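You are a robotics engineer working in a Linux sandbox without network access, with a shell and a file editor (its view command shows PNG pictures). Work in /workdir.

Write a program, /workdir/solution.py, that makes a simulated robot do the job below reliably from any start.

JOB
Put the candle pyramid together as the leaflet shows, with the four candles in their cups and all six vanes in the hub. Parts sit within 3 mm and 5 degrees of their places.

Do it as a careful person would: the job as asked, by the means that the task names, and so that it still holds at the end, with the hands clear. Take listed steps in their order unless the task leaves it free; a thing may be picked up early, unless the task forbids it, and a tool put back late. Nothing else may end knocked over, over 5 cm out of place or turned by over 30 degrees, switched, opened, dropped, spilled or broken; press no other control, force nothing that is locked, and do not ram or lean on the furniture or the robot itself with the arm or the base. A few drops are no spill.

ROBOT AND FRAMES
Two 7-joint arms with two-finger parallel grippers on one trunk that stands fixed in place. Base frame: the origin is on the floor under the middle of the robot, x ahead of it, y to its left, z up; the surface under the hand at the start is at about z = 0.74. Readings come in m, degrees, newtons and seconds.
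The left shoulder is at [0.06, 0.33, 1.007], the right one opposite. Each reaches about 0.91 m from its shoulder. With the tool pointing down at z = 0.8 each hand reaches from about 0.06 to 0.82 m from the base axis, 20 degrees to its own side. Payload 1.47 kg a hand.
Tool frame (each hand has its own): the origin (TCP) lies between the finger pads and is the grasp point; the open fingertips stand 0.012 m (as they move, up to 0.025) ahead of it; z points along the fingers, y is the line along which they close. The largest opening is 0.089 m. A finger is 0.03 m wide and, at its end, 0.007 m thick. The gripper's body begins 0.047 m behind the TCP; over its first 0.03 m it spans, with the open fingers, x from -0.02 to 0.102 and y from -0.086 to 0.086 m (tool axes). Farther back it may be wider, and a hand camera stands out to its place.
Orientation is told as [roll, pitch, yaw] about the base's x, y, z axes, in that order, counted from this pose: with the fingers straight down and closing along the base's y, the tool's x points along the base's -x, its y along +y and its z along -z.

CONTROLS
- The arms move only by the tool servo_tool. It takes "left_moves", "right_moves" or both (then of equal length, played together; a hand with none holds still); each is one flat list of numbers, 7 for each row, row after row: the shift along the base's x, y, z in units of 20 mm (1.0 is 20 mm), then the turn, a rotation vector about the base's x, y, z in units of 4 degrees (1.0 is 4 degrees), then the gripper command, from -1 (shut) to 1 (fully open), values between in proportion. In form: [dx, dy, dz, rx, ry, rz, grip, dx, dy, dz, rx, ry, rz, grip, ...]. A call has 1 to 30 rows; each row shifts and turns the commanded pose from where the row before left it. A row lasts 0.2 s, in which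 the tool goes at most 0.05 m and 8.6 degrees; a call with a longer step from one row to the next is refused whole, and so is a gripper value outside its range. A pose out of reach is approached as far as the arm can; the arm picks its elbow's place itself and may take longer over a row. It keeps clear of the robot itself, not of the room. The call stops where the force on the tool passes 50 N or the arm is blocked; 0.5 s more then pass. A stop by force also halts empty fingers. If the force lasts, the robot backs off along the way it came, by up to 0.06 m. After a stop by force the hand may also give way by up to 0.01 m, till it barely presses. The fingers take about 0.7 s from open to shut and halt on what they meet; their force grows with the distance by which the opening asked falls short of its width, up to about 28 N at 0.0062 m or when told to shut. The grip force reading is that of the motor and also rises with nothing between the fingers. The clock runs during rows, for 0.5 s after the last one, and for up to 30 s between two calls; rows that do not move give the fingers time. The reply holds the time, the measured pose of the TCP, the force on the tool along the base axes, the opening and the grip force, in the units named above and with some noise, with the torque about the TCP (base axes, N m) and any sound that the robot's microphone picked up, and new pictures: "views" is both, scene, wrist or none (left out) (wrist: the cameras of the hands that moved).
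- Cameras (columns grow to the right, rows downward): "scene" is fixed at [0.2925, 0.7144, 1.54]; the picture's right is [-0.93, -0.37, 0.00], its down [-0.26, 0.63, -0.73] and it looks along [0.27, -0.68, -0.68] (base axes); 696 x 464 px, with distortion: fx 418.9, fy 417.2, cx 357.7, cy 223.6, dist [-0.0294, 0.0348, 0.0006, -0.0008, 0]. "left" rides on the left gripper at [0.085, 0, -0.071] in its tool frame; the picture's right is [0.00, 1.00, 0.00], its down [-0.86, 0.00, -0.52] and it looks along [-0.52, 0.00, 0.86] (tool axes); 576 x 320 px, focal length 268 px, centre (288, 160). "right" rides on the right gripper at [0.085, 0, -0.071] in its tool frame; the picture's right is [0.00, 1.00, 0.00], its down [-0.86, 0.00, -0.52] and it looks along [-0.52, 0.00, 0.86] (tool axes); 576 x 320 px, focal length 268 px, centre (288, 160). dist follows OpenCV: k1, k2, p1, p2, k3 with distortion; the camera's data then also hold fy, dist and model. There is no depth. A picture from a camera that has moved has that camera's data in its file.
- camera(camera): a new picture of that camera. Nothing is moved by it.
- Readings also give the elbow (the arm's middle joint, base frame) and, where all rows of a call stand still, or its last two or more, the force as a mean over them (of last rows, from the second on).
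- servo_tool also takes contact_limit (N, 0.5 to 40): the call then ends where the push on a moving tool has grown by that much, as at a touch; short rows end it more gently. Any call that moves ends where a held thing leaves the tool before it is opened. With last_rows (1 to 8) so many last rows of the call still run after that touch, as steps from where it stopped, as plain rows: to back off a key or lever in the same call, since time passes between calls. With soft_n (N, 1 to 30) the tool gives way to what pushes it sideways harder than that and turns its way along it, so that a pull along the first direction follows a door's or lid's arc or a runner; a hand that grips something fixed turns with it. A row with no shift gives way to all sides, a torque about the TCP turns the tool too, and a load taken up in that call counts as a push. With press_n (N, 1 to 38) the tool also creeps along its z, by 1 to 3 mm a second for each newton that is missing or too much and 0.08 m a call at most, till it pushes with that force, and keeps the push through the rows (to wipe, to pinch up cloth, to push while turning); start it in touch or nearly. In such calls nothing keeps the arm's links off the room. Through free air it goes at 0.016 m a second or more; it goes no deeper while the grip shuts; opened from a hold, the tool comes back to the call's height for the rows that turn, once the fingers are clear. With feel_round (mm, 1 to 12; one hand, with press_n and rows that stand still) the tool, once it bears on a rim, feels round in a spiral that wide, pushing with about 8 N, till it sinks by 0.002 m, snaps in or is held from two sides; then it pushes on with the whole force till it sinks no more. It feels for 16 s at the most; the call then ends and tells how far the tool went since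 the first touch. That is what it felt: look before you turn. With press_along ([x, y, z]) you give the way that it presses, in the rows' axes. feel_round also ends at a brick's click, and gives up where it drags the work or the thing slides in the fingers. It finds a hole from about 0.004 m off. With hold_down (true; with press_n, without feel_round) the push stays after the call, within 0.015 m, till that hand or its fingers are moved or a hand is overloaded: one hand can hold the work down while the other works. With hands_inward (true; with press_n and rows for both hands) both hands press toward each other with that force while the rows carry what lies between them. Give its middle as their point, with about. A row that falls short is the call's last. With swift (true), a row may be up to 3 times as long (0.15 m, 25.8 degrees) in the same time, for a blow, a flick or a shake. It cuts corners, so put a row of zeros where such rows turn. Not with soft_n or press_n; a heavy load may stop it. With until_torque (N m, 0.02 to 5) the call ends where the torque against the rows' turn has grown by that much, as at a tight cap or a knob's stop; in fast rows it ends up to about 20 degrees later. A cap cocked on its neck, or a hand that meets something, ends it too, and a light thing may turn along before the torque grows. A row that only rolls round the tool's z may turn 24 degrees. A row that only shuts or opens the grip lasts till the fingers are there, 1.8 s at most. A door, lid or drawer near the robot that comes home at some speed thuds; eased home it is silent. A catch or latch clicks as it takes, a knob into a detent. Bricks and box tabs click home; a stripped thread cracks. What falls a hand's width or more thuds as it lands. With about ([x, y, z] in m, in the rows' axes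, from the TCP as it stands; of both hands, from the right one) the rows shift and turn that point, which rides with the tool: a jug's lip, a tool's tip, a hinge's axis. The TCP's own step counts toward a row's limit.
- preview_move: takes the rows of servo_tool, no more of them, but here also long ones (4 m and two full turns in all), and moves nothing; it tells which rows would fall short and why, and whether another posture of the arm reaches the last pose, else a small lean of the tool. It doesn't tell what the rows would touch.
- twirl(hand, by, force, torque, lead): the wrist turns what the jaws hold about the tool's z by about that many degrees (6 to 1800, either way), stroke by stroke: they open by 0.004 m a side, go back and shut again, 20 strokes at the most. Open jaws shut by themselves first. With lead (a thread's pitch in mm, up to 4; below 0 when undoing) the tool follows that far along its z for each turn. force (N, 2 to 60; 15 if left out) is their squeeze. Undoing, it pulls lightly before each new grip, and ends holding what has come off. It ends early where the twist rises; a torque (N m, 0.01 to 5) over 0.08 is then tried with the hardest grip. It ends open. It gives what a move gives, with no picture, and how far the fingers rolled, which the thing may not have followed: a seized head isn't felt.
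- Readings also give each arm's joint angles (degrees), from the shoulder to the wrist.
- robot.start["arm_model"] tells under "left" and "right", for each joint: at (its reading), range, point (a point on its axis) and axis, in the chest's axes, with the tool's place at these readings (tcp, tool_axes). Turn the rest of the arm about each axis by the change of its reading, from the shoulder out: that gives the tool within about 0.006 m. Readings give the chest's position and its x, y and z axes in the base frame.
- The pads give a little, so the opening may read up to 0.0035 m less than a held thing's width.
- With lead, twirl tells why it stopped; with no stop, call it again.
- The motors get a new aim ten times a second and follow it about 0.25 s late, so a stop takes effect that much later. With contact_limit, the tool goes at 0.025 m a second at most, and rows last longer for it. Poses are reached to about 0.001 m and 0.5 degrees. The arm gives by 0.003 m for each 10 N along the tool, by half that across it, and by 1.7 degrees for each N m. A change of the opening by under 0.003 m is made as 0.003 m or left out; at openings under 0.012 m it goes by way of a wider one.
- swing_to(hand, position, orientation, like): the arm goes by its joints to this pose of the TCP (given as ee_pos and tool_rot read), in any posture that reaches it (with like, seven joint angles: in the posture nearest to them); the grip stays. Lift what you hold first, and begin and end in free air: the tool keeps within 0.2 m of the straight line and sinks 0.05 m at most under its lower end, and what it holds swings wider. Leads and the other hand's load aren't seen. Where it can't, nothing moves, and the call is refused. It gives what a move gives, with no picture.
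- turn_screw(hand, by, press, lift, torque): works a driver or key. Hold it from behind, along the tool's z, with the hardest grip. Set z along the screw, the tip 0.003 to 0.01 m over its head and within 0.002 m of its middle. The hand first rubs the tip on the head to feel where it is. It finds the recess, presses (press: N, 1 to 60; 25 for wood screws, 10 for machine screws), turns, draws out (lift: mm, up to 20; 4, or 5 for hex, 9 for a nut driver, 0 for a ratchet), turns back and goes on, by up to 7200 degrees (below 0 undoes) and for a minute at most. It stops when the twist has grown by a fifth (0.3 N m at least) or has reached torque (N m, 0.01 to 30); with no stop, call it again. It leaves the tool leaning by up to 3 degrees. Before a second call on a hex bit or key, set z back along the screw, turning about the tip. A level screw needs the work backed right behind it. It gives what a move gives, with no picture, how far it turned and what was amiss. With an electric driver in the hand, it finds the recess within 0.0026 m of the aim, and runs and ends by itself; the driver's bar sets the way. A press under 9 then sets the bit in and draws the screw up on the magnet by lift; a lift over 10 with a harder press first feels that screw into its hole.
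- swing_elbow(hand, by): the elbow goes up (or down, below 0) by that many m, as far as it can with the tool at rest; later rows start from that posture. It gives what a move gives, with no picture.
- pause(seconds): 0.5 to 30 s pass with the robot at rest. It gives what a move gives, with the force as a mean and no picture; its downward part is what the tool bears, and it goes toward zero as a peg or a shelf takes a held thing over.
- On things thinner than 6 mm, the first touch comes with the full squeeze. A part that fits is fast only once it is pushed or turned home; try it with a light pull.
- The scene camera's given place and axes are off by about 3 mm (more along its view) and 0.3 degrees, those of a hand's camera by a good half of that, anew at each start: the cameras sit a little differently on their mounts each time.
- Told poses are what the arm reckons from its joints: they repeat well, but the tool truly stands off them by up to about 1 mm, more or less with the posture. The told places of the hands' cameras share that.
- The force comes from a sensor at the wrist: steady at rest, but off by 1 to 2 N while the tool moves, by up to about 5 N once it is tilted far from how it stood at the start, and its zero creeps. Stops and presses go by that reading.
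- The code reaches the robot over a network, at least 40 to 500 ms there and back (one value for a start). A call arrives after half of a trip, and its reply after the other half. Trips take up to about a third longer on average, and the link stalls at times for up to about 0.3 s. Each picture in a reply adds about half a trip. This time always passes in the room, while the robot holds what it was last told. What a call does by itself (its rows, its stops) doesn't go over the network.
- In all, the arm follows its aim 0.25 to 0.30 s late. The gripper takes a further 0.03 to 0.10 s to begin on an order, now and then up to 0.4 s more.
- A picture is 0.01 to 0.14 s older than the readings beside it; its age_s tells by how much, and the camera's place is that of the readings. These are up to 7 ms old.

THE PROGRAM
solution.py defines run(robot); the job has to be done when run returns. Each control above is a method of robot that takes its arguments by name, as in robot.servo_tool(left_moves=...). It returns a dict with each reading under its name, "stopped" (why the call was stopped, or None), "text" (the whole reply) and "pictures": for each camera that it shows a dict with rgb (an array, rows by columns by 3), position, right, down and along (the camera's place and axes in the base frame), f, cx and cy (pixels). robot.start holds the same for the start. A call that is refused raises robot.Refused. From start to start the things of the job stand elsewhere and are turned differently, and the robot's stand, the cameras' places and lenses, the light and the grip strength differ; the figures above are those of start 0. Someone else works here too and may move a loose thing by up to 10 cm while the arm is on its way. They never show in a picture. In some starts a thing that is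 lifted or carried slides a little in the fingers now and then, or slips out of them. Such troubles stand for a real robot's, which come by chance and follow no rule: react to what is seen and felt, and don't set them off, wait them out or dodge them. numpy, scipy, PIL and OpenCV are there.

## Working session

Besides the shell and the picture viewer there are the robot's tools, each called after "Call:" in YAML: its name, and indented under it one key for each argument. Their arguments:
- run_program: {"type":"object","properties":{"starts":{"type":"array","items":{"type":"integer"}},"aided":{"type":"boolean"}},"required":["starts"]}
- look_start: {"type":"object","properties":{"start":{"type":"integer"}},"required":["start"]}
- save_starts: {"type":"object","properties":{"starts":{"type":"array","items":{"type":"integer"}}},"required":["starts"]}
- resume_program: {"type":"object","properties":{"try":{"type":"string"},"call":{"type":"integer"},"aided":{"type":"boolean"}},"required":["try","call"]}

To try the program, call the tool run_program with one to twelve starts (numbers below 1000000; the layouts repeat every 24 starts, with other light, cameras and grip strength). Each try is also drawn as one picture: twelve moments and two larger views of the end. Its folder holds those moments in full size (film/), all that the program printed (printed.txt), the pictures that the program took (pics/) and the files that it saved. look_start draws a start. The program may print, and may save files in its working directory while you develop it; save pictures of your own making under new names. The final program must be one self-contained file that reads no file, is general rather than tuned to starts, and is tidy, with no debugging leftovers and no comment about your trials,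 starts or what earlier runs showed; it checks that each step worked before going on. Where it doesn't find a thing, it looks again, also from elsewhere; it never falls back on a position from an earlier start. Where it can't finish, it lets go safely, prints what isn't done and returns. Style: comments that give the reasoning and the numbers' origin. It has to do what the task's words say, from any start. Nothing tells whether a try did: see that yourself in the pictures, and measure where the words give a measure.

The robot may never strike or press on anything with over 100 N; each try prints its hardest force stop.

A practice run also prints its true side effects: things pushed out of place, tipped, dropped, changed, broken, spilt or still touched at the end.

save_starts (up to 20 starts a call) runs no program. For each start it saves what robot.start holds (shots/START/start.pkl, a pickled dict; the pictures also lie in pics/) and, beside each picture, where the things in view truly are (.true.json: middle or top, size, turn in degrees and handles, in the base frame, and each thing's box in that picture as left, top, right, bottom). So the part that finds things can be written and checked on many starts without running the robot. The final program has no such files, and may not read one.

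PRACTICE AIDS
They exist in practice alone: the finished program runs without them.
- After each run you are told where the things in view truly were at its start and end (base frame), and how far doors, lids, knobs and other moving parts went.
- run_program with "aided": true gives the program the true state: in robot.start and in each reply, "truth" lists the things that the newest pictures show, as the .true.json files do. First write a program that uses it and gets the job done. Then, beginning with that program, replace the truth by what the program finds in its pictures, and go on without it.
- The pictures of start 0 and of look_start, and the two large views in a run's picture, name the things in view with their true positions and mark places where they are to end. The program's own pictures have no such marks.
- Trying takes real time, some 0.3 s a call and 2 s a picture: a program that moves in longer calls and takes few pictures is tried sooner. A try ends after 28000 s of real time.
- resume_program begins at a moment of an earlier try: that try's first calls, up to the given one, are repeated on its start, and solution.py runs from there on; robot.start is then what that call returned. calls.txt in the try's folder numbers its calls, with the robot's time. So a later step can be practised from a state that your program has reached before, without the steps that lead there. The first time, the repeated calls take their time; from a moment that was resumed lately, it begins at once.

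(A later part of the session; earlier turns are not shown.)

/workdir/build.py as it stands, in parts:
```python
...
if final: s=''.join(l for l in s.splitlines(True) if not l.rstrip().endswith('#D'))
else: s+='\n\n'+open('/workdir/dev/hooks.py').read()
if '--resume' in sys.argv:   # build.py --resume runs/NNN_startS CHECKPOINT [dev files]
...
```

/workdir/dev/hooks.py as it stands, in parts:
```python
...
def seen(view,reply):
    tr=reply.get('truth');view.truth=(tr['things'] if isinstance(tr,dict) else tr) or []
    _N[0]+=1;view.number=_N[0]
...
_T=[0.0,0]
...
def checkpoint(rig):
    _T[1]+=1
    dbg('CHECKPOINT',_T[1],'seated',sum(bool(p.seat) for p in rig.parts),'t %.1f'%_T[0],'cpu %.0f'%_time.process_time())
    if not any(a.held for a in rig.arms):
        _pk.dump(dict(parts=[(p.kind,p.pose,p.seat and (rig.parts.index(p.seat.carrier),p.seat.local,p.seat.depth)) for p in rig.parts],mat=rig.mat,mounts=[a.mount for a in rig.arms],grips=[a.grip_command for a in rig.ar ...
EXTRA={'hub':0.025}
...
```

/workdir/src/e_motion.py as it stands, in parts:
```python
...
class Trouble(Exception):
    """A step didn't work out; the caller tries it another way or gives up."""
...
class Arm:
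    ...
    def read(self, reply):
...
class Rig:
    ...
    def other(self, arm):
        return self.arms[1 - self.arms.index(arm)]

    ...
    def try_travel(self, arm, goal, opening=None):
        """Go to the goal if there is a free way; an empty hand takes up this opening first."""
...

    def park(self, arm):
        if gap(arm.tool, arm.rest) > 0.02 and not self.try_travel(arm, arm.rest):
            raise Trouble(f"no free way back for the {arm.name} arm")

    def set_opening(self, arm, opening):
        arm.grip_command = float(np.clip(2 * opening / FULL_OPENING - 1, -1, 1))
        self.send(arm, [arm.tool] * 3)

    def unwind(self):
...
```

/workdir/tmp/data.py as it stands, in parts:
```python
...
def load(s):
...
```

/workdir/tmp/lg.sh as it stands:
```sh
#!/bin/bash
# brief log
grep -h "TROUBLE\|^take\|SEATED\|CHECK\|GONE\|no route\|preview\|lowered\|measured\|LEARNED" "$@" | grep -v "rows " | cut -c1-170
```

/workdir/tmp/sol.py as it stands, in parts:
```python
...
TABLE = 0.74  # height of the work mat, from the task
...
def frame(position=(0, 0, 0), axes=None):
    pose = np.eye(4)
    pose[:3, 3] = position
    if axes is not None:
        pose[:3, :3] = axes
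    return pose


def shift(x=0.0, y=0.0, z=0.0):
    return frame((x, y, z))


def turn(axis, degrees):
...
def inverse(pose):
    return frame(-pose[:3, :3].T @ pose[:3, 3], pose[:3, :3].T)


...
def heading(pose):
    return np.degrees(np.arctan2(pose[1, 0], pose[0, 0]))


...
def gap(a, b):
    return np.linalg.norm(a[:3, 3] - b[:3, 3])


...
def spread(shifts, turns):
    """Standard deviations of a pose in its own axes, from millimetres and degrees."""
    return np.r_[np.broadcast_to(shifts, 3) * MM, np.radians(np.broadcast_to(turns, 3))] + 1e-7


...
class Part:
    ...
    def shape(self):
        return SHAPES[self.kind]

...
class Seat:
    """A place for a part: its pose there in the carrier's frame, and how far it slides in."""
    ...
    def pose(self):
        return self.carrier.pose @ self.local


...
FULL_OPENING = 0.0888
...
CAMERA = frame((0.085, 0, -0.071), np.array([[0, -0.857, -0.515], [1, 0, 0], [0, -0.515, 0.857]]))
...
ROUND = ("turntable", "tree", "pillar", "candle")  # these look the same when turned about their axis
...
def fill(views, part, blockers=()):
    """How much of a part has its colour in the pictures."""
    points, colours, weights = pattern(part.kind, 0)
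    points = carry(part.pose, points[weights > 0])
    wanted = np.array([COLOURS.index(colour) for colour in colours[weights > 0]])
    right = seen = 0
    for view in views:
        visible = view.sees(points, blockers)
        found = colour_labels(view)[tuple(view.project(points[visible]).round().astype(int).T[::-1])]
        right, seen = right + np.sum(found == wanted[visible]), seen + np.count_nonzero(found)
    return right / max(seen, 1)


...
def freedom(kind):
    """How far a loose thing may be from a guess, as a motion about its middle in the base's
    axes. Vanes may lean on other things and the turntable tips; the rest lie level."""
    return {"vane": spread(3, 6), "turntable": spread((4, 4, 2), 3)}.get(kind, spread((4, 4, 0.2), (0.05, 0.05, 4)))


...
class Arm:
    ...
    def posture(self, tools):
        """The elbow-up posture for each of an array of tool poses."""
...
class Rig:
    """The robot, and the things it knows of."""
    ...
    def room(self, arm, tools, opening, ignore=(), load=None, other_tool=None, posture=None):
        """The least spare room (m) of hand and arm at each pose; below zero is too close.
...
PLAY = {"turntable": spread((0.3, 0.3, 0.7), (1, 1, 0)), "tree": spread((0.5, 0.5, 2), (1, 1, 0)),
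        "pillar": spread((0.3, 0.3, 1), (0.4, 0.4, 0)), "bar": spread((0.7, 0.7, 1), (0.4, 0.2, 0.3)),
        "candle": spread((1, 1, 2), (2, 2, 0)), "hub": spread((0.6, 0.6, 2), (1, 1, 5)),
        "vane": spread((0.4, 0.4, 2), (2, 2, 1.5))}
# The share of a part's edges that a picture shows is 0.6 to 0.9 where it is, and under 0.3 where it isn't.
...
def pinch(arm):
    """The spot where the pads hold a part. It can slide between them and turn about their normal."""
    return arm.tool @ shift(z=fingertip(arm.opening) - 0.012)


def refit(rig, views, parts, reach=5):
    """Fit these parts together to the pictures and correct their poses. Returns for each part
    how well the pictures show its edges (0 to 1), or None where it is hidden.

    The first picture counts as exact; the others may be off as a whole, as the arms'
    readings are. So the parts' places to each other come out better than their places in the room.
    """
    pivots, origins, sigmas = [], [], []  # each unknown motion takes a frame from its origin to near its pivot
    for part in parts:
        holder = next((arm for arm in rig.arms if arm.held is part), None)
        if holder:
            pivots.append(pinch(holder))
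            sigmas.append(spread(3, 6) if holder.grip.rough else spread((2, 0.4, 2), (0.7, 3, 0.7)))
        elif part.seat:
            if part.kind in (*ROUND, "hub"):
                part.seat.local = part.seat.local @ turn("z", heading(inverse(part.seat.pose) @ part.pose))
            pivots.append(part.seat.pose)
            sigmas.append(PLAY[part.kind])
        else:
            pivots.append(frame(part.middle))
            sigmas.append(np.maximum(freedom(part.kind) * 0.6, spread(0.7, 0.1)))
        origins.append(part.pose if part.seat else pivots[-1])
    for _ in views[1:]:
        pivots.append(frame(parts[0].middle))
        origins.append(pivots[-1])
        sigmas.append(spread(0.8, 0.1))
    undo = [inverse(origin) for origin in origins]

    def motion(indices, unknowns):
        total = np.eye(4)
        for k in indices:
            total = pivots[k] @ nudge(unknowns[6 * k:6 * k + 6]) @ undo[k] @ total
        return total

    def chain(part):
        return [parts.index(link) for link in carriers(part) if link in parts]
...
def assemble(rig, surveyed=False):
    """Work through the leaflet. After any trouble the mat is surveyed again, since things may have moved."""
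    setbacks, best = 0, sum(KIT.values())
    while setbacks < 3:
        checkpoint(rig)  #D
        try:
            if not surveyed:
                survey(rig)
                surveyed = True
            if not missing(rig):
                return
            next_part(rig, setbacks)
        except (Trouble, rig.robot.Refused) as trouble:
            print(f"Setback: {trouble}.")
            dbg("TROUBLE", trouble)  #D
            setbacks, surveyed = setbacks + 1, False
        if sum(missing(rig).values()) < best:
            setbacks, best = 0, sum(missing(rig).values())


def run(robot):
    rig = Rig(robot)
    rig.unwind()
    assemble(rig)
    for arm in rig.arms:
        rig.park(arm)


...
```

```bash
cd /workdir && tmp/lg.sh runs/017_start23/log.txt | cut -c1-140; grep -n -B3 "TROUBLE" runs/017_start23/log.txt | cut -c1-170 | head -20
```

```text
CHECKPOINT 1 seated 0 t 3.6 cpu 0
CHECKPOINT 2 seated 0 t 59.6 cpu 14
take turntable right price 0.3 grip [-3.5, -6.0, 206.2, -69.2, 119.8, 28.7] w 6  
TROUBLE the turntable isn't where it was seen
CHECKPOINT 3 seated 0 t 78.6 cpu 15
take turntable right price 0.4 grip [-6.7, 1.8, 206.2, 17.6, 134.1, -7.3] w 6  
TROUBLE the turntable isn't where it was seen
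CHECKPOINT 4 seated 0 t 140.0 cpu 19
take turntable right price 0.6 grip [-3.8, -2.2, 207.0, -161.1, -43.2, -43.2] w 6  
   lowered: [1.2, -0.9, 0.0, 0.2, 0.0, 0.3] F [-0.2  0.6  0.7]
   measured [0.4, 0.1, 0.6, 0.4, -0.1, 0.2] F [ 0.   0.6 -0.6]
   SEATED turntable [-0.2, 0.0, -0.2, 0.0, 0.0, 0.0] 0.8694868
CHECKPOINT 5 seated 1 t 247.7 cpu 28
take tree right price 1.8 grip [-3.3, 5.7, 64.3, 69.2, 119.8, -28.7] w 32  
   lowered: [-0.1, 0.0, -0.7, -0.1, -0.1, -0.1] F [0.1 0.4 0.3]
   measured [0.1, -0.2, 0.9, 0.0, 0.0, -0.2] F [ 0.   0.5 -0.5]
   SEATED tree [0.1, -0.5, 0.2, 0.2, 0.1, 0.0] 0.6785871
CHECKPOINT 6 seated 2 t 311.5 cpu 30
take pillar right price 0.1 grip [-1.7, 1.0, 144.0, 42.8, 159.8, -5.6] w 18  
   lowered: [0.1, 0.3, 0.3, -0.2, -0.5, -0.1] F [-0.2  0.4  0.3]
   measured [0.8, 0.0, 0.1, 0.0, -0.1, -0.1] F [-0.3  0.4 -0.2]
   SEATED pillar [-0.1, 0.1, -0.8, 0.1, 0.2, 0.0] 0.8158329
CHECKPOINT 7 seated 3 t 361.9 cpu 33
take pillar right price 0.1 grip [-1.7, 1.0, 144.0, 42.8, 159.8, -5.6] w 18  
   lowered: [0.1, 0.6, -0.8, 0.0, -0.2, -0.3] F [0.1 0.5 0.4]
   measured [0.1, 0.2, 0.1, -0.1, -0.1, -0.3] F [-0.1  0.4 -0.1]
   SEATED pillar [0.0, 0.4, -1.2, 0.0, 0.0, 0.0] 0.71827745
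CHECKPOINT 8 seated 4 t 422.5 cpu 36
take bar right price 1.5 grip [-40.0, 0.0, 27.3, 180.0, 0.0, 0.0] w 24  
   lowered: [-0.1, 0.8, -1.1, -0.2, -0.1, -0.1] F [-0.5  0.1  0.6]
   measured [0.0, 0.7, -0.2, -0.9, -0.1, -0.1] F [-0.4  0.2 -0.3]
   SEATED bar [-0.1, 0.0, -1.4, -0.7, 0.0, -0.2] 0.8866719
CHECKPOINT 9 seated 5 t 478.3 cpu 39
take candle right price 0.5 grip [-2.3, -3.9, 67.2, -76.4, 132.3, 20.5] w 14  
   lowered: [0.4, -0.1, -0.9, -0.2, -0.1, 0.1] F [-0.5  0.4  0.3]
   measured [0.1, 0.1, 0.5, 0.4, -0.2, 0.1] F [-0.4  0.6 -0.5]
   SEATED candle [0.4, 0.0, -0.5, 0.1, -0.3, 0.0] 0.9411618
CHECKPOINT 10 seated 6 t 528.7 cpu 43
take candle right price 0.2 grip [1.9, -0.5, 66.0, -175.0, 23.0, 23.0] w 14  
   lowered: [-0.1, 0.2, -0.2, 0.4, 0.5, -0.2] F [-0.2  0.3  0.3]
   measured [0.4, 0.3, 0.6, 0.6, 0.3, -0.2] F [-0.3  0.3 -0.2]
   SEATED candle [-0.3, 0.3, 0.0, 0.1, 0.7, 0.0] 0.7846577
CHECKPOINT 11 seated 7 t 586.0 cpu 46
take candle right price 0.2 grip [-1.0, -1.7, 66.0, -83.3, 144.3, 11.0] w 14  
   lowered: [-0.6, -0.2, 10.3, 0.0, -0.5, 0.2] F [-0.6  0.6 -0.1]
   measured [0.0, 0.0, 11.5, 0.4, -1.3, 0.2] F [-0.6  0.6 -0.1]
   lowered: [-0.1, -0.3, -0.3, -0.5, 0.4, 0.2] F [-0.7  0.6  0.3]
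   measured [0.1, -0.5, 0.6, -0.9, 0.6, 0.2] F [-0.6  0.6  0.1]
   SEATED candle [0.2, -0.3, -0.4, 0.1, -0.5, 0.0] 0.9294841
CHECKPOINT 12 seated 8 t 649.9 cpu 50
take candle right price 0.2 grip [3.2, 3.2, 67.2, 151.2, 62.6, -40.5] w 14  
   lowered: [0.7, 0.0, -0.4, 0.4, 0.0, 0.1] F [-0.7  1.   0.4]
   measured [0.6, 0.1, 1.0, 0.5, -0.5, 0.2] F [-0.7  1.   0.1]
   SEATED candle [0.2, -0.1, -0.6, 0.2, -0.3, 0.0] 0.91225994
CHECKPOINT 13 seated 9 t 702.8 cpu 53
      no route right [ 0.31  -0.53   1.097]
TROUBLE no free way back for the right arm
CHECKPOINT 14 seated 9 t 702.8 cpu 55
      no route right [ 0.31  -0.53   1.097]
TROUBLE no free way back for the right arm
CHECKPOINT 15 seated 9 t 702.8 cpu 55
      no route right [ 0.31  -0.53   1.097]
TROUBLE no free way back for the right arm
      no route right [ 0.31  -0.53   1.097]
170-take turntable right price 0.3 grip [-3.5, -6.0, 206.2, -69.2, 119.8, 28.7] w 6  
171-    fit 1 views [13] offs []
172-       turntable sup 0.83 n 150 fill 0.00 d [0.9, 0.7, 0.3, -0.4, 0.2, 0.0] T [0.4, 0.9, 1.0] tilt 0.4/0.0
173:TROUBLE the turntable isn't where it was seen
--
244-take turntable right price 0.4 grip [-6.7, 1.8, 206.2, 17.6, 134.1, -7.3] w 6  
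245-    fit 22 views [26] offs []
246-       turntable sup 0.86 n 150 fill 0.00 d [1.3, -0.4, -0.8, 0.3, 0.9, 0.0] T [0.4, -0.7, 0.6] tilt 0.7/0.0
247:TROUBLE the turntable isn't where it was seen
--
670-   SEATED candle [0.2, -0.1, -0.6, 0.2, -0.3, 0.0] 0.91225994
671-CHECKPOINT 13 seated 9 t 702.8 cpu 53
672-      no route right [ 0.31  -0.53   1.097]
673:TROUBLE no free way back for the right arm
674-CHECKPOINT 14 seated 9 t 702.8 cpu 55
675-      no route right [ 0.31  -0.53   1.097]
676:TROUBLE no free way back for the right arm
677-CHECKPOINT 15 seated 9 t 702.8 cpu 55
678-      no route right [ 0.31  -0.53   1.097]
679:TROUBLE no free way back for the right arm
```

```bash
cd /workdir && ls runs/017_start23/pics | tail -4; cat > tmp/st.py <<'E'
import sys,pickle,json,glob
sys.path.insert(0,'/workdir/tmp')
from sol import *
class Fake: pass
def state(run,n):
    s=int(run.split('start')[1])%24
    r=Fake();r.start=pickle.load(open(f'/workdir/shots/{s}/start.pkl','rb'))
    S=pickle.load(open(f'/workdir/runs/{run}/state{n}.pkl','rb'))
    rig=Rig(r);rig.mat=S['mat'];rig.parts=[Part(k,p) for k,p,_ in S['parts']]
    for part,(_,_,seat) in zip(rig.parts,S['parts']):
        if seat: part.seat=Seat(rig.parts[seat[0]],*seat[1:])
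    for i,a in enumerate(rig.arms):
        a.mount=S['mounts'][i];a.opening=(S['grips'][i]+1)/2*FULL_OPENING;a.tool=S['tools'][i] if 'tools' in S else a.rest
    return rig
def tool_of(js):
    d=json.load(open(js));cam=frame(d['position'],Rotation.from_matrix(np.column_stack([d['right'],d['down'],d['along']])).as_matrix())
    C=CAMERA.copy();C[:3,:3]=Rotation.from_matrix(C[:3,:3]).as_matrix()
    return cam@inverse(C)
E
cd tmp; cat > t1.py <<'E'
from st import *
rig=state('017_start23',13)
for a in rig.arms: a.tool=tool_of(sorted(glob.glob(f'/workdir/runs/017_start23/pics/*_{a.name}.json'))[-1]);print(a.name,a.tool[:3,3].round(3),a.tool[:3,2].round(2),a.tool[:3,0].round(2))
a=rig.arms[0]
print(a.posture(np.array([a.tool,a.rest])))
for back in (0,.03,.06,.1):
  print([ (round(rig.room(a,(shift(z=r)@a.tool@shift(z=-back))[None],a.opening)[0]*1000),round(a.posture((shift(z=r)@a.tool@shift(z=-back))[None]).strain[0],1).item()) for r in (0,.025,.05,.1,.15,.2,.3)])
print(rig.room(a,a.rest[None],a.opening))
E
python3 t1.py
```

```text
460_right.json
460_right.png
461_left.json
461_left.png
right [ 0.344 -0.038  0.883] [ 0.48 -0.18 -0.86] [-0.81  0.29 -0.51]
left [ 0.431 -0.11   0.972] [-0.05  0.05 -1.  ] [ 0.71 -0.7  -0.07]
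Posture(strain=array([0.00043799, 0.        ]), roll=array([-70.33094023,   1.34019175]), elbow=array([[ 0.06877418, -0.31574019,  1.30432627],
       [-0.01998542, -0.26607647,  1.28665397]]), wrist=array([[ 0.22254191, -0.06749377,  1.10920927],
       [ 0.25058797, -0.48253518,  1.3439    ]]))
[(23, 0.0), (5, 0.0), (-14, 0.0), (-44, 0.0), (-52, 0.0), (-61, 0.0), (-69, 0.0)]
[(11, 0.0), (-7, 0.0), (-22, 0.0), (-41, 0.0), (-45, 0.0), (-65, 0.0), (-74, 0.0)]
[(-1, 0.0), (-17, 0.0), (-30, 0.0), (-39, 0.0), (-47, 0.0), (-63, 0.0), (-68, 0.0)]
[(-16, 0.0), (-26, 0.0), (-31, 0.0), (-29, 0.0), (-47, 0.0), (-66, 0.0), (-41, 0.0)]
[0.03]
```

```bash
cd /workdir && cat > tmp/ed.py <<'E'
def sub(name, old, new, count=1):
    import glob
    path=glob.glob(f'/workdir/src/{name}*')[0] if len(name)==1 else '/workdir/'+name
    s=open(path).read()
    assert old in s, (path, old[:70])
    open(path,'w').write(s.replace(old,new,count))
E
python3 - <<'E'
import sys;sys.path.insert(0,'/workdir/tmp')
from ed import sub
sub('e','''    def park(self, arm):
        if gap(arm.tool, arm.rest) > 0.02 and not self.try_travel(arm, arm.rest):
            raise Trouble(f"no free way back for the {arm.name} arm")
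''','''    def park(self, arm):
        """Take the arm to its resting place; the other goes first if it stands in the way."""
        def gets_there(arm):
            return gap(arm.tool, arm.rest) < 0.02 or self.try_travel(arm, arm.rest)

        if not (gets_there(arm) or gets_there(self.other(arm)) and gets_there(arm)):
            raise Trouble(f"no free way back for the {arm.name} arm")
''')
sub('d','''    """How much of a part has its colour in the pictures."""''','''    """How much of a part has its colour in the pictures; two thirds if none of it can be seen."""''')
sub('d','return right / max(seen, 1)','return (right + 2) / (seen + 3)')
sub('g','''        if holder:
            pivots.append(pinch(holder))
            sigmas.append(spread(3, 6) if holder.grip.rough else spread((2, 0.4, 2), (0.7, 3, 0.7)))
        elif part.seat:
            if part.kind in (*ROUND, "hub"):
                part.seat.local = part.seat.local @ turn("z", heading(inverse(part.seat.pose) @ part.pose))
            pivots.append(part.seat.pose)
            sigmas.append(PLAY[part.kind])
        else:
            pivots.append(frame(part.middle))
            sigmas.append(np.maximum(freedom(part.kind) * 0.6, spread(0.7, 0.1)))
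        origins.append(part.pose if part.seat else pivots[-1])
    for _ in views[1:]:
        pivots.append(frame(parts[0].middle))
        origins.append(pivots[-1])
        sigmas.append(spread(0.8, 0.1))
    undo = [inverse(origin) for origin in origins]
''','''        if holder:
            sigma = spread(3, 6) if holder.grip.rough else spread((2, 0.4, 2), (0.7, 3, 0.7))
            motions.append((pinch(holder), pinch(holder), sigma))
        elif part.seat:
            if part.kind in (*ROUND, "hub"):
                part.seat.local = part.seat.local @ turn("z", heading(inverse(part.seat.pose) @ part.pose))
            motions.append((part.pose, part.seat.pose, PLAY[part.kind]))
        elif part.kind == "base":
            motions.append((part.pose, shift(*part.pose[:2, 3], TABLE) @ turn("z", heading(part.pose)), PLAY["base"]))
        else:
            motions.append((frame(part.middle), frame(part.middle), np.maximum(freedom(part.kind) * 0.6, spread(0.7, 0.1))))
    motions += [(frame(parts[0].middle), frame(parts[0].middle), spread(0.8, 0.1))] * (len(views) - 1)
    origins, pivots, sigmas = zip(*motions)
    undo = [inverse(origin) for origin in origins]
''')
sub('g','''    pivots, origins, sigmas = [], [], []  # each unknown motion takes a frame from its origin to near its pivot
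''','''    motions = []  # for each: a frame as it stands, where it is expected, and how far it may be from there
''')
sub('g','''"pillar": spread((0.3, 0.3, 1), (0.4, 0.4, 0)), "bar": spread((0.7, 0.7, 1), (0.4, 0.2, 0.3)),''','''"pillar": spread((0.3, 0.3, 1), (0.4, 0.4, 0)), "bar": spread((0.7, 0.7, 1), (0.15, 0.15, 0.3)),''')
sub('g','''        "vane": spread((0.4, 0.4, 2), (2, 2, 1.5))}''','''        "vane": spread((0.4, 0.4, 2), (2, 2, 1.5)), "base": spread((2, 2, 0.8), (0.1, 0.1, 1.5))}''')
sub('h','while setbacks < 3:','while setbacks < 5:')
sub('dev/hooks.py',"t=_T[0])","tools=[a.tool for a in rig.arms],t=_T[0])")
E
python3 build.py --resume runs/017_start23 13
```

```text
call [['412', '702.8', 's', 'servo_tool'], ['413', '703.0', 's', 'camera']]
```

Call:
resume_program:
  try: "runs/017_start23"
  call: 412
  aided: true

```text
start 23: the program ran to its end; ended at 1773 s after 710 calls; force stops 0; side effects: pyramid vane rest was pushed out of place; picture: runs/018_start23/film.png
truly, at the start (base frame, m): pyramid base middle [0.458, -0.047, 0.764], turned -50.0 degrees; turntable middle [0.784, -0.104, 0.854], turned -79.0 degrees; wooden fir tree middle [0.798, -0.233, 0.777], turned -16.0 degrees; pillar middle [0.721, -0.353, 0.825], turned -96.0 degrees; pillar middle [0.716, -0.403, 0.825], turned -96.0 degrees; bridge bar middle [0.394, 0.249, 0.747], turned 61.0 degrees; candle middle [0.491, -0.272, 0.781], turned -58.0 degrees; candle middle [0.53, -0.247, 0.781], turned -58.0 degrees; candle middle [0.516, -0.311, 0.781], turned -58.0 degrees; candle middle [0.555, -0.286, 0.781], turned -58.0 degrees; vane hub middle [0.566, 0.204, 0.765], turned -92.0 degrees; vane middle [0.498, 0.475, 0.753], turned 154.0 degrees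; vane middle [0.723, 0.373, 0.763], turned 0.0 degrees; vane middle [0.723, 0.321, 0.763], turned 0.0 degrees; vane middle [0.554, 0.368, 0.753], turned 143.0 degrees; vane middle [0.723, 0.217, 0.763], turned 0.0 degrees
truly, at the end (base frame, m): pyramid base middle [0.458, -0.047, 0.764], turned -50.0 degrees; turntable middle [0.459, -0.046, 0.872], turned -31.0 degrees; wooden fir tree middle [0.458, -0.046, 0.855], turned 109.0 degrees; pillar middle [0.408, 0.012, 0.845], turned 102.0 degrees; pillar middle [0.509, -0.107, 0.845], turned 41.0 degrees; bridge bar middle [0.459, -0.047, 0.914], turned -50.0 degrees; candle middle [0.541, -0.044, 0.799], turned -89.0 degrees; candle middle [0.475, 0.034, 0.799], turned 97.0 degrees; candle middle [0.442, -0.129, 0.799], turned -72.0 degrees; candle middle [0.376, -0.051, 0.799], turned 73.0 degrees; vane hub middle [0.459, -0.045, 0.966], turned -80.0 degrees; vane middle [0.445, 0.032, 0.964], turned 100.0 degrees; vane middle [0.439, 0.098, 0.763], turned -132.0 degrees; vane middle [0.401, 0.133, 0.763], turned -132.0 degrees; vane middle [0.52, 0.006, 0.963], turned 40.0 degrees; vane middle [0.323, 0.202, 0.763], turned -132.0 degrees
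Setback: the vane isn't where it was seen.
Setback: the candle isn't in the fingers as it should be.
Setback: the vane hasn't stayed in its seat.
Setback: found no way to take up the next part.
Setback: can't find the tree.
Setback: can't find the turntable.
Setback: can't find the turntable.
```

```bash
cd /workdir; ls -d runs/018*; tmp/lg.sh runs/018_start23/log.txt | cut -c1-150
```

```text
runs/018_start23
CHECKPOINT 1 seated 9 t 0.0 cpu 0
      no route right [ 0.31  -0.53   1.097]
take hub left price 0.3 grip [2.0, 0.0, 54.0, 178.5, 0.0, -23.5] w 20  
   lowered: [-0.4, -1.0, -18.0, -0.3, -0.1, 0.3] F [0.3 0.2 0.5]
   measured [-0.1, -0.7, -17.5, -0.2, -0.2, 0.2] F [ 0.3  0.3 -0.5]
LEARNED bore 37.5294126685539
   SEATED hub [-0.1, -0.2, -0.7, -0.2, -0.3, 0.0] 0.8495993
CHECKPOINT 2 seated 10 t 758.1 cpu 4
take vane left price 2.3 grip [-4.2, 0.0, 31.0, 178.5, 0.0, 23.5] w 12  
take vane left price 10.8 grip [-7.3, -1.8, 32.1, -177.0, -15.6, 15.0] w 15  stop
CHECKPOINT 3 seated 10 t 797.9 cpu 8
take vane left price 1.6 grip [-4.2, 0.0, 31.0, 0.0, 165.0, 0.0] w 12  
TROUBLE the vane isn't where it was seen
CHECKPOINT 4 seated 10 t 807.4 cpu 9
   GONE rack [0.691 0.293 0.75 ] False
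   GONE vane [0.722 0.165 0.763] False
   GONE vane [0.316 0.238 0.743] False
   GONE vane [0.727 0.319 0.765] False
   GONE vane [0.723 0.374 0.761] False
   GONE candle [ 0.375 -0.044  0.801] True
take candle left price 0.7 grip [-3.9, 2.3, 67.2, 39.0, 145.5, -10.4] w 14  
   lowered: [-0.1, 0.0, -3.2, 0.4, 1.5, 0.1] F [0.5 0.7 0. ]
   measured [2.1, -2.1, -1.2, -1.8, -0.9, 0.1] F [ 0.8  0.6 -0.1]
TROUBLE the candle isn't in the fingers as it should be
CHECKPOINT 5 seated 9 t 975.4 cpu 29
CHECKPOINT 6 seated 9 t 1060.8 cpu 36
take candle left price 0.2 grip [-3.9, 2.3, 67.2, 39.0, 145.5, -10.4] w 14  
   lowered: [-0.1, -0.4, -0.6, -0.6, -0.8, 0.0] F [0.2 0.5 0.3]
   measured [-0.5, -0.5, 0.7, -0.5, -0.4, 0.1] F [0.3 0.7 0.1]
   SEATED candle [-0.5, -0.8, -0.5, -0.5, 0.2, 0.0] 0.89966553
CHECKPOINT 7 seated 10 t 1101.8 cpu 38
take vane left price 4.3 grip [84.4, -22.7, -0.2, -61.3, -13.5, 8.1] w 2 second 
   lowered: [0.4, 0.2, -0.3, -0.4, -0.3, 0.0] F [-0.9  1.5  4.4]
   measured [0.0, -0.3, 0.8, -0.7, -1.3, 0.1] F [-1.   1.5  3.1]
   SEATED vane [0.3, 0.1, 0.8, 0.8, 2.8, 0.0] 0.74813116
CHECKPOINT 8 seated 11 t 1210.1 cpu 44
take vane left price 4.5 grip [84.4, -22.7, -0.2, -61.3, -13.5, 8.1] w 2 second 
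   lowered: [0.5, -0.9, -0.1, 0.3, -0.1, 0.0] F [-0.7  1.   0.9]
   measured [-0.6, -0.2, 0.8, 1.1, -0.6, 0.2] F [-1.   1.   0.2]
   SEATED vane [0.6, -1.1, 0.5, -6.3, 0.6, -0.3] 0.56557053
TROUBLE the vane hasn't stayed in its seat
CHECKPOINT 9 seated 11 t 1315.3 cpu 47
   GONE vane [0.519 0.002 0.956] True
TROUBLE found no way to take up the next part
CHECKPOINT 10 seated 10 t 1435.2 cpu 65
   GONE hub [ 0.456 -0.045  0.952] True
   GONE tree [ 0.459 -0.047  0.855] True
TROUBLE can't find the tree
CHECKPOINT 11 seated 8 t 1551.6 cpu 76
   GONE bar [ 0.458 -0.046  0.914] True
   GONE turntable [ 0.46  -0.047  0.873] True
   GONE pillar [ 0.507 -0.106  0.844] True
   GONE pillar [0.408 0.011 0.844] True
TROUBLE can't find the turntable
CHECKPOINT 12 seated 4 t 1660.8 cpu 89
   GONE candle [ 0.44  -0.129  0.801] True
TROUBLE can't find the turntable
```

```bash
cd /workdir && n=$(grep -n "CHECKPOINT 2" runs/018_start23/log.txt | cut -d: -f1); sed -n "$n,$((n+30))p" runs/018_start23/log.txt | cut -c1-200; ls runs/018_start23/fit*.jpg | sed -n 5,10p
```

```text
CHECKPOINT 2 seated 10 t 758.1 cpu 4
         rows right 14 err [-0.2, 0.7, 0.2, 0.0, -0.2, 0.0] F [-0.7  0.8  0.2] w 88.5   t 763.4
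         rows left 13 err [0.1, -0.8, 0.1, 0.4, -0.2, -0.1] F [ 0.2  0.4 -0.2] w 28.5   t 767.0
take vane left price 2.3 grip [-4.2, 0.0, 31.0, 178.5, 0.0, 23.5] w 12  
    fit 6 views [10] offs []
       vane      sup 0.81 n 259 fill 0.99 d [-0.4, -0.6, -1.6, 0.6, -3.3, -0.2] T [0.2, -0.2, -2.5] tilt 0.3/3.0
         rows left 7 err [-0.6, 0.5, -0.4, -0.1, 0.4, 0.3] F [ 0.3  0.3 -0.3] w 25.5   t 772.0
take vane left price 10.8 grip [-7.3, -1.8, 32.1, -177.0, -15.6, 15.0] w 15  stop
    fit 7 views [11, 10] offs [[0.6, 0.2, -0.6]]
       vane      sup 0.80 n 501 fill 1.00 d [-0.5, -0.2, 1.6, 0.1, 2.0, 0.0] T [-0.4, -0.4, -0.9] tilt 2.2/3.0
         rows left 5 err [0.4, -0.2, 0.0, 0.0, -0.2, 0.0] F [ 0.4  0.4 -0.2] w 25.5   t 774.0
         rows left 12 err [-0.3, 0.8, -0.6, 0.0, 0.0, 0.0] F [0.3 0.2 0.1] w 25.1   t 777.2
         rows left 3 err [0.1, 0.1, 0.0, -0.1, 0.0, 0.2] F [ 0.6 -0.2 -0.2] w 12.5   t 779.1
         rows left 9 err [0.6, 0.0, -0.2, -0.1, -0.1, -0.2] F [ 0.2  0.3 -2.2] w 12.5   t 781.7
    fit 8 views [12] offs []
       vane      sup 0.21 n 220 fill 0.89 d [0.8, 0.2, -2.3, 5.5, -0.4, -0.2] T [1.2, -6.5, -0.8] tilt 6.6/3.0
      guess vane [2.8, 0.9, -4.4, -0.2, -30.3, -2.8] [0.23, 0.19, 0.22, 0.22, 0.23, 0.19, 0.19, 0.19, 0.23, 0.24, 0.4, 0.17]
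    fit 9 views [12] offs []
       vane      sup 0.41 n 233 fill 0.92 d [1.4, 0.2, -1.7, -2.8, -0.6, -1.8] T [-9.9, -5.4, -22.9] tilt 33.6/3.0
         rows left 30 err [1.4, -0.2, 0.2, 0.1, 0.3, -0.3] F [ 1.1  0.7 -0.7] w 17.5   t 789.9
         rows left 14 err [1.2, 14.0, -23.7, -0.1, 0.1, 0.0] F [-0.5  2.2 -0.1] w 17.9  stopped in row 6 (left hand): the force on the tool changed by as much as w t 791.8
         rows left 4 err [0.0, -0.5, -0.3, 0.0, 0.0, 0.0] F [-0.4  2.4 -0.5] w 17.5   t 793.3
         rows left 3 err [-0.1, -0.4, -0.5, 0.0, 0.0, 0.0] F [ 0.6  0.3 -0.1] w 25.8   t 795.0
         rows left 11 err [0.5, 0.2, -0.6, 0.1, -0.2, 0.0] F [ 0.5  0.  -0.3] w 25.8   t 797.9
CHECKPOINT 3 seated 10 t 797.9 cpu 8
         rows left 30 err [0.5, 0.6, -0.1, -0.1, 0.0, 0.1] F [ 0.4  0.3 -0.5] w 29.3 ELB [ -93. -122.  -45.]  t 805.5
         rows left 1 err [-0.1, 0.0, -0.2, 0.0, 0.1, 0.1] F [ 0.2  0.2 -0.2] w 29.3   t 807.4
take vane left price 1.6 grip [-4.2, 0.0, 31.0, 0.0, 165.0, 0.0] w 12  
    fit 10 views [13] offs []
       vane      sup 0.22 n 350 fill 0.79 d [-2.2, -2.2, 0.0, -6.1, -0.6, 3.0] 
TROUBLE the vane isn't where it was seen
runs/018_start23/fit005.jpg
runs/018_start23/fit006.jpg
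runs/018_start23/fit007.jpg
runs/018_start23/fit008.jpg
runs/018_start23/fit009.jpg
runs/018_start23/fit010.jpg
```

```bash
cd /workdir && cat > tmp/m.py <<'E'
import sys,cv2,numpy as np
# m.py cols scale files...
cols,sc=int(sys.argv[1]),float(sys.argv[2]);ims=[cv2.imread(f) for f in sys.argv[3:]]
h=max(i.shape[0] for i in ims);w=max(i.shape[1] for i in ims)
ims=[cv2.copyMakeBorder(i,0,h-i.shape[0],0,w-i.shape[1],0) for i in ims]
while len(ims)%cols: ims.append(ims[0]*0)
im=np.vstack([np.hstack(ims[i:i+cols]) for i in range(0,len(ims),cols)])
cv2.imwrite('/workdir/tmp/v.png',cv2.resize(im,None,fx=sc,fy=sc,interpolation=cv2.INTER_CUBIC if sc>1 else cv2.INTER_AREA))
E
python3 tmp/m.py 2 1.2 runs/018_start23/fit00{6,8}.jpg
```

```text
(no output)
```

View /workdir/tmp/v.png

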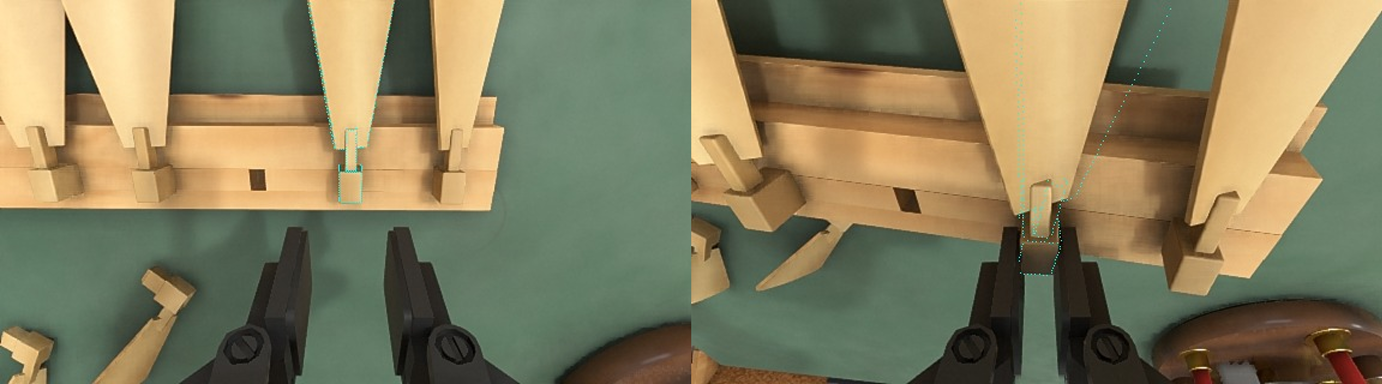

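```bash
cd /workdir && grep -B1 "GONE.*True" runs/018_start23/log.txt | grep -v "^--" | cut -c1-150; n=$(grep -n "hasn't stayed" runs/018_start23/log.txt | cut -d: -f1); sed -n "$((n-26)),$((n))p" runs/018_start23/log.txt | cut -c1-170
```

```text
       candle    sup 0.85 n 221 fill 0.41 d [2.1, -2.6, -0.8, 0.4, 5.8, 0.0] T [-0.6, 7.0, 1.7] tilt 5.8/0.0
   GONE candle [ 0.375 -0.044  0.801] True
       vane      sup 0.32 n 620 fill 0.88 d [0.0, 0.2, 0.1, -0.6, 7.4, 3.3] T [-0.6, -4.0, -6.7] tilt 9.3/5.0
   GONE vane [0.519 0.002 0.956] True
       hub       sup 0.25 n 592 fill 0.63 d [0.5, -1.0, -3.4, 0.3, 2.5, -1.2] T [-2.8, -0.4, -14.3] tilt 8.4/2.0
   GONE hub [ 0.456 -0.045  0.952] True
       tree      sup 0.41 n 483 fill 0.18 d [0.7, 0.6, -0.2, 0.6, -0.5, 0.0] T [1.0, -1.1, 0.1] tilt 1.7/1.0
   GONE tree [ 0.459 -0.047  0.855] True
       bar       sup 0.46 n 793 fill 0.39 d [-0.5, 0.7, -1.7, -0.1, 0.0, -0.1] T [-0.8, 0.6, -0.4] tilt 0.1/0.0
   GONE bar [ 0.458 -0.046  0.914] True
       turntable sup 0.36 n1340 fill 0.34 d [-0.1, 0.4, 0.3, 1.1, 0.9, 0.0] T [1.2, -1.5, 0.8] tilt 1.4/1.0
   GONE turntable [ 0.46  -0.047  0.873] True
       pillar    sup 0.41 n 847 fill 0.36 d [0.0, -0.2, -0.8, 0.7, 0.2, 0.0] T [-1.6, 1.0, -0.9] tilt 0.8/0.0
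   GONE pillar [ 0.507 -0.106  0.844] True
       pillar    sup 0.43 n 611 fill 0.37 d [-0.2, 0.0, -1.1, -0.5, 0.9, 0.0] T [0.3, -0.7, -1.3] tilt 0.9/0.0
   GONE pillar [0.408 0.011 0.844] True
       candle    sup 0.43 n 369 fill 0.37 d [-0.5, 1.9, -0.3, 2.7, -0.9, 0.0] T [-1.9, -0.1, 2.2] tilt 2.7/0.0
   GONE candle [ 0.44  -0.129  0.801] True
    fit 105 views [90, 91] offs [[1.6, 0.0, -0.3]]
       vane      sup 0.74 n 527 fill 0.52 d [-0.3, 0.2, 0.1, -0.1, 0.1, 0.2] T [0.4, -0.5, -0.0] tilt 1.8/2.0
       hub       sup 0.86 n 480 fill 0.69 d [0.4, 0.4, -0.7, 0.3, 1.4, -0.1] T [0.2, -0.8, 0.4] tilt 1.5/2.0
       bar       sup 0.86 n 294 fill 0.81 d [-0.7, -0.1, -0.8, -0.1, 0.0, 0.1] T [-0.4, -0.8, -0.0] tilt 0.1/0.0
       base      sup 0.72 n 247 fill 0.70 d [-0.3, -0.2, -0.6, 0.0, 0.0, 0.0] T [1.1, -1.4, -1.1] tilt 0.0/0.0
       vane      sup 0.82 n 395 fill 0.74 d [0.4, -0.3, 1.0, -1.1, 3.5, -0.1] T [1.2, -0.6, 0.6] tilt 5.1/5.0
         rows right 21 err [-0.2, 0.8, -2.9, -0.1, -0.1, 0.1] F [-0.7  1.   0.9] w 12.2  stopped in row 21 (right hand): the force on the tool changed by as much as t 130
   lowered: [0.5, -0.9, -0.1, 0.3, -0.1, 0.0] F [-0.7  1.   0.9]
         rows right 2 err [-0.7, 0.3, 0.0, 0.0, 0.0, 0.0] F [-1.   1.   0.2] w 12.2   t 1309.9
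    fit 106 views [92, 93] offs [[1.3, 0.0, -0.1]]
       vane      sup 0.76 n 491 fill 0.60 d [-0.4, 0.1, 0.6, 0.6, 0.3, -0.4] T [0.1, -1.2, -0.3] tilt 2.3/2.0
       hub       sup 0.86 n 424 fill 0.73 d [0.5, 0.0, -0.7, 0.0, 1.3, 0.0] T [-0.1, -1.6, 0.3] tilt 1.4/2.0
       bar       sup 0.88 n 324 fill 0.88 d [-0.6, 0.5, -0.8, -0.1, 0.0, 0.0] T [0.1, -0.4, -0.2] tilt 0.1/0.0
       base      sup 0.72 n 251 fill 0.69 d [0.1, 0.1, -0.7, 0.1, 0.1, 0.0] T [1.0, -1.4, -1.2] tilt 0.1/0.0
       vane      sup 0.79 n 338 fill 0.80 d [0.4, -0.1, 1.0, -1.3, 4.0, -0.6] T [1.1, -1.5, 0.1] tilt 5.6/5.0
   measured [-0.6, -0.2, 0.8, 1.1, -0.6, 0.2] F [-1.   1.   0.2]
         rows right 3 err [0.0, -0.1, -0.1, 0.0, 0.0, 0.0] F [-1.   1.1  0.3] w 16.0   t 1312.3
         rows right 11 err [-0.1, -0.5, -0.5, -0.1, 0.0, 0.0] F [-0.9  1.2  0.1] w 16.0   t 1315.3
      guess hub [-0.6, 0.8, 0.6, -0.5, 0.3, -0.4] [0.57, 0.4, 0.44, 0.42, 0.58]
    fit 107 views [94, 95] offs [[1.4, 0.2, -0.3]]
       vane      sup 0.57 n 549 fill 0.56 d [0.6, -1.1, 0.5, -6.3, 0.6, -0.3] T [1.7, 0.5, 2.7] tilt 5.4/5.0
       hub       sup 0.88 n 426 fill 0.85 d [0.5, 0.3, -0.7, 0.0, 1.0, -0.4] T [0.2, -1.8, 0.3] tilt 1.2/2.0
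       bar       sup 0.86 n 388 fill 0.80 d [-0.4, 0.3, -1.2, -0.1, 0.0, 0.1] T [-0.4, -0.7, -0.0] tilt 0.1/0.0
       base      sup 0.77 n 315 fill 0.73 d [0.3, 0.3, -0.2, 0.1, 0.0, 0.0] T [0.5, -1.4, -0.7] tilt 0.1/0.0
       vane      sup 0.71 n 520 fill 0.64 d [0.4, 0.2, 0.6, -0.9, 3.7, 0.6] T [-0.0, -1.5, 0.4] tilt 5.0/5.0
   SEATED vane [0.6, -1.1, 0.5, -6.3, 0.6, -0.3] 0.56557053
TROUBLE the vane hasn't stayed in its seat
```

```bash
cd /workdir && n=$(grep -n "hasn't stayed" runs/018_start23/log.txt | cut -d: -f1); tail -n +$n runs/018_start23/log.txt | grep -n "^       hub\|^       bar\|^       base\|guess\|TROUBLE" | head -16 | cut -c1-170
```

```text
1:TROUBLE the vane hasn't stayed in its seat
26:       base      sup 0.73 n1403 fill 0.91 d [1.3, -0.3, 0.2, 0.0, 0.0, 0.4] T [-0.1, -0.1, -0.3] tilt 0.0/0.0
42:       bar       sup 0.80 n 415 fill 0.90 d [-0.4, 0.5, -1.6, -0.1, 0.0, -0.2] T [-0.9, 0.6, -0.2] tilt 0.1/0.0
53:      guess hub [0.7, 0.7, 0.9, 1.0, -0.2, -0.5] [0.7, 0.44, 0.39, 0.72, 0.72]
55:       hub       sup 0.83 n 325 fill 0.87 d [0.4, 1.4, -3.9, -0.1, 1.2, -6.0] T [-1.0, 0.4, -3.3] tilt 1.4/2.0
92:       base      sup 0.67 n1603 fill 0.83 d [0.0, 0.0, 0.2, 0.0, 0.0, -0.1] T [-0.0, -0.2, -0.3] tilt 0.0/0.0
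108:       bar       sup 0.73 n 682 fill 0.93 d [-0.4, 0.5, -1.9, -0.1, 0.1, -0.1] T [-0.9, 0.5, -0.4] tilt 0.1/0.0
119:      guess hub [0.6, -1.7, 1.4, -0.2, 0.5, 72.7] [0.33, 0.35, 0.37, 0.36, 0.39, 0.37, 0.4, 0.42, 0.43, 0.45]
121:       hub       sup 0.49 n 497 fill 0.62 d [-0.2, 0.2, -5.1, -0.9, 2.3, -7.9] T [-1.7, -0.7, -6.9] tilt 3.2/2.0
137:TROUBLE found no way to take up the next part
158:       base      sup 0.61 n1737 fill 0.73 d [-0.3, 0.0, 0.0, 0.0, 0.1, 0.1] T [0.1, -0.4, -0.5] tilt 0.1/0.0
174:       bar       sup 0.76 n 426 fill 0.82 d [-0.3, 0.5, -1.5, -0.1, 0.0, -0.2] T [-0.7, 0.3, -0.2] tilt 0.1/0.0
185:      guess hub [1.0, -1.9, 3.3, 0.1, -0.2, 52.0] [0.26, 0.24, 0.25, 0.21, 0.21, 0.27, 0.24, 0.23, 0.27, 0.31]
187:       hub       sup 0.25 n 592 fill 0.63 d [0.5, -1.0, -3.4, 0.3, 2.5, -1.2] T [-2.8, -0.4, -14.3] tilt 8.4/2.0
224:       base      sup 0.58 n1986 fill 0.73 d [0.0, 0.0, 0.1, 0.0, 0.0, 0.0] T [0.1, -0.5, -0.4] tilt 0.0/0.0
240:       bar       sup 0.44 n1278 fill 0.56 d [-0.4, 0.6, -1.9, -0.1, 0.0, -0.2] T [-0.7, 0.3, -0.5] tilt 0.1/0.0
```

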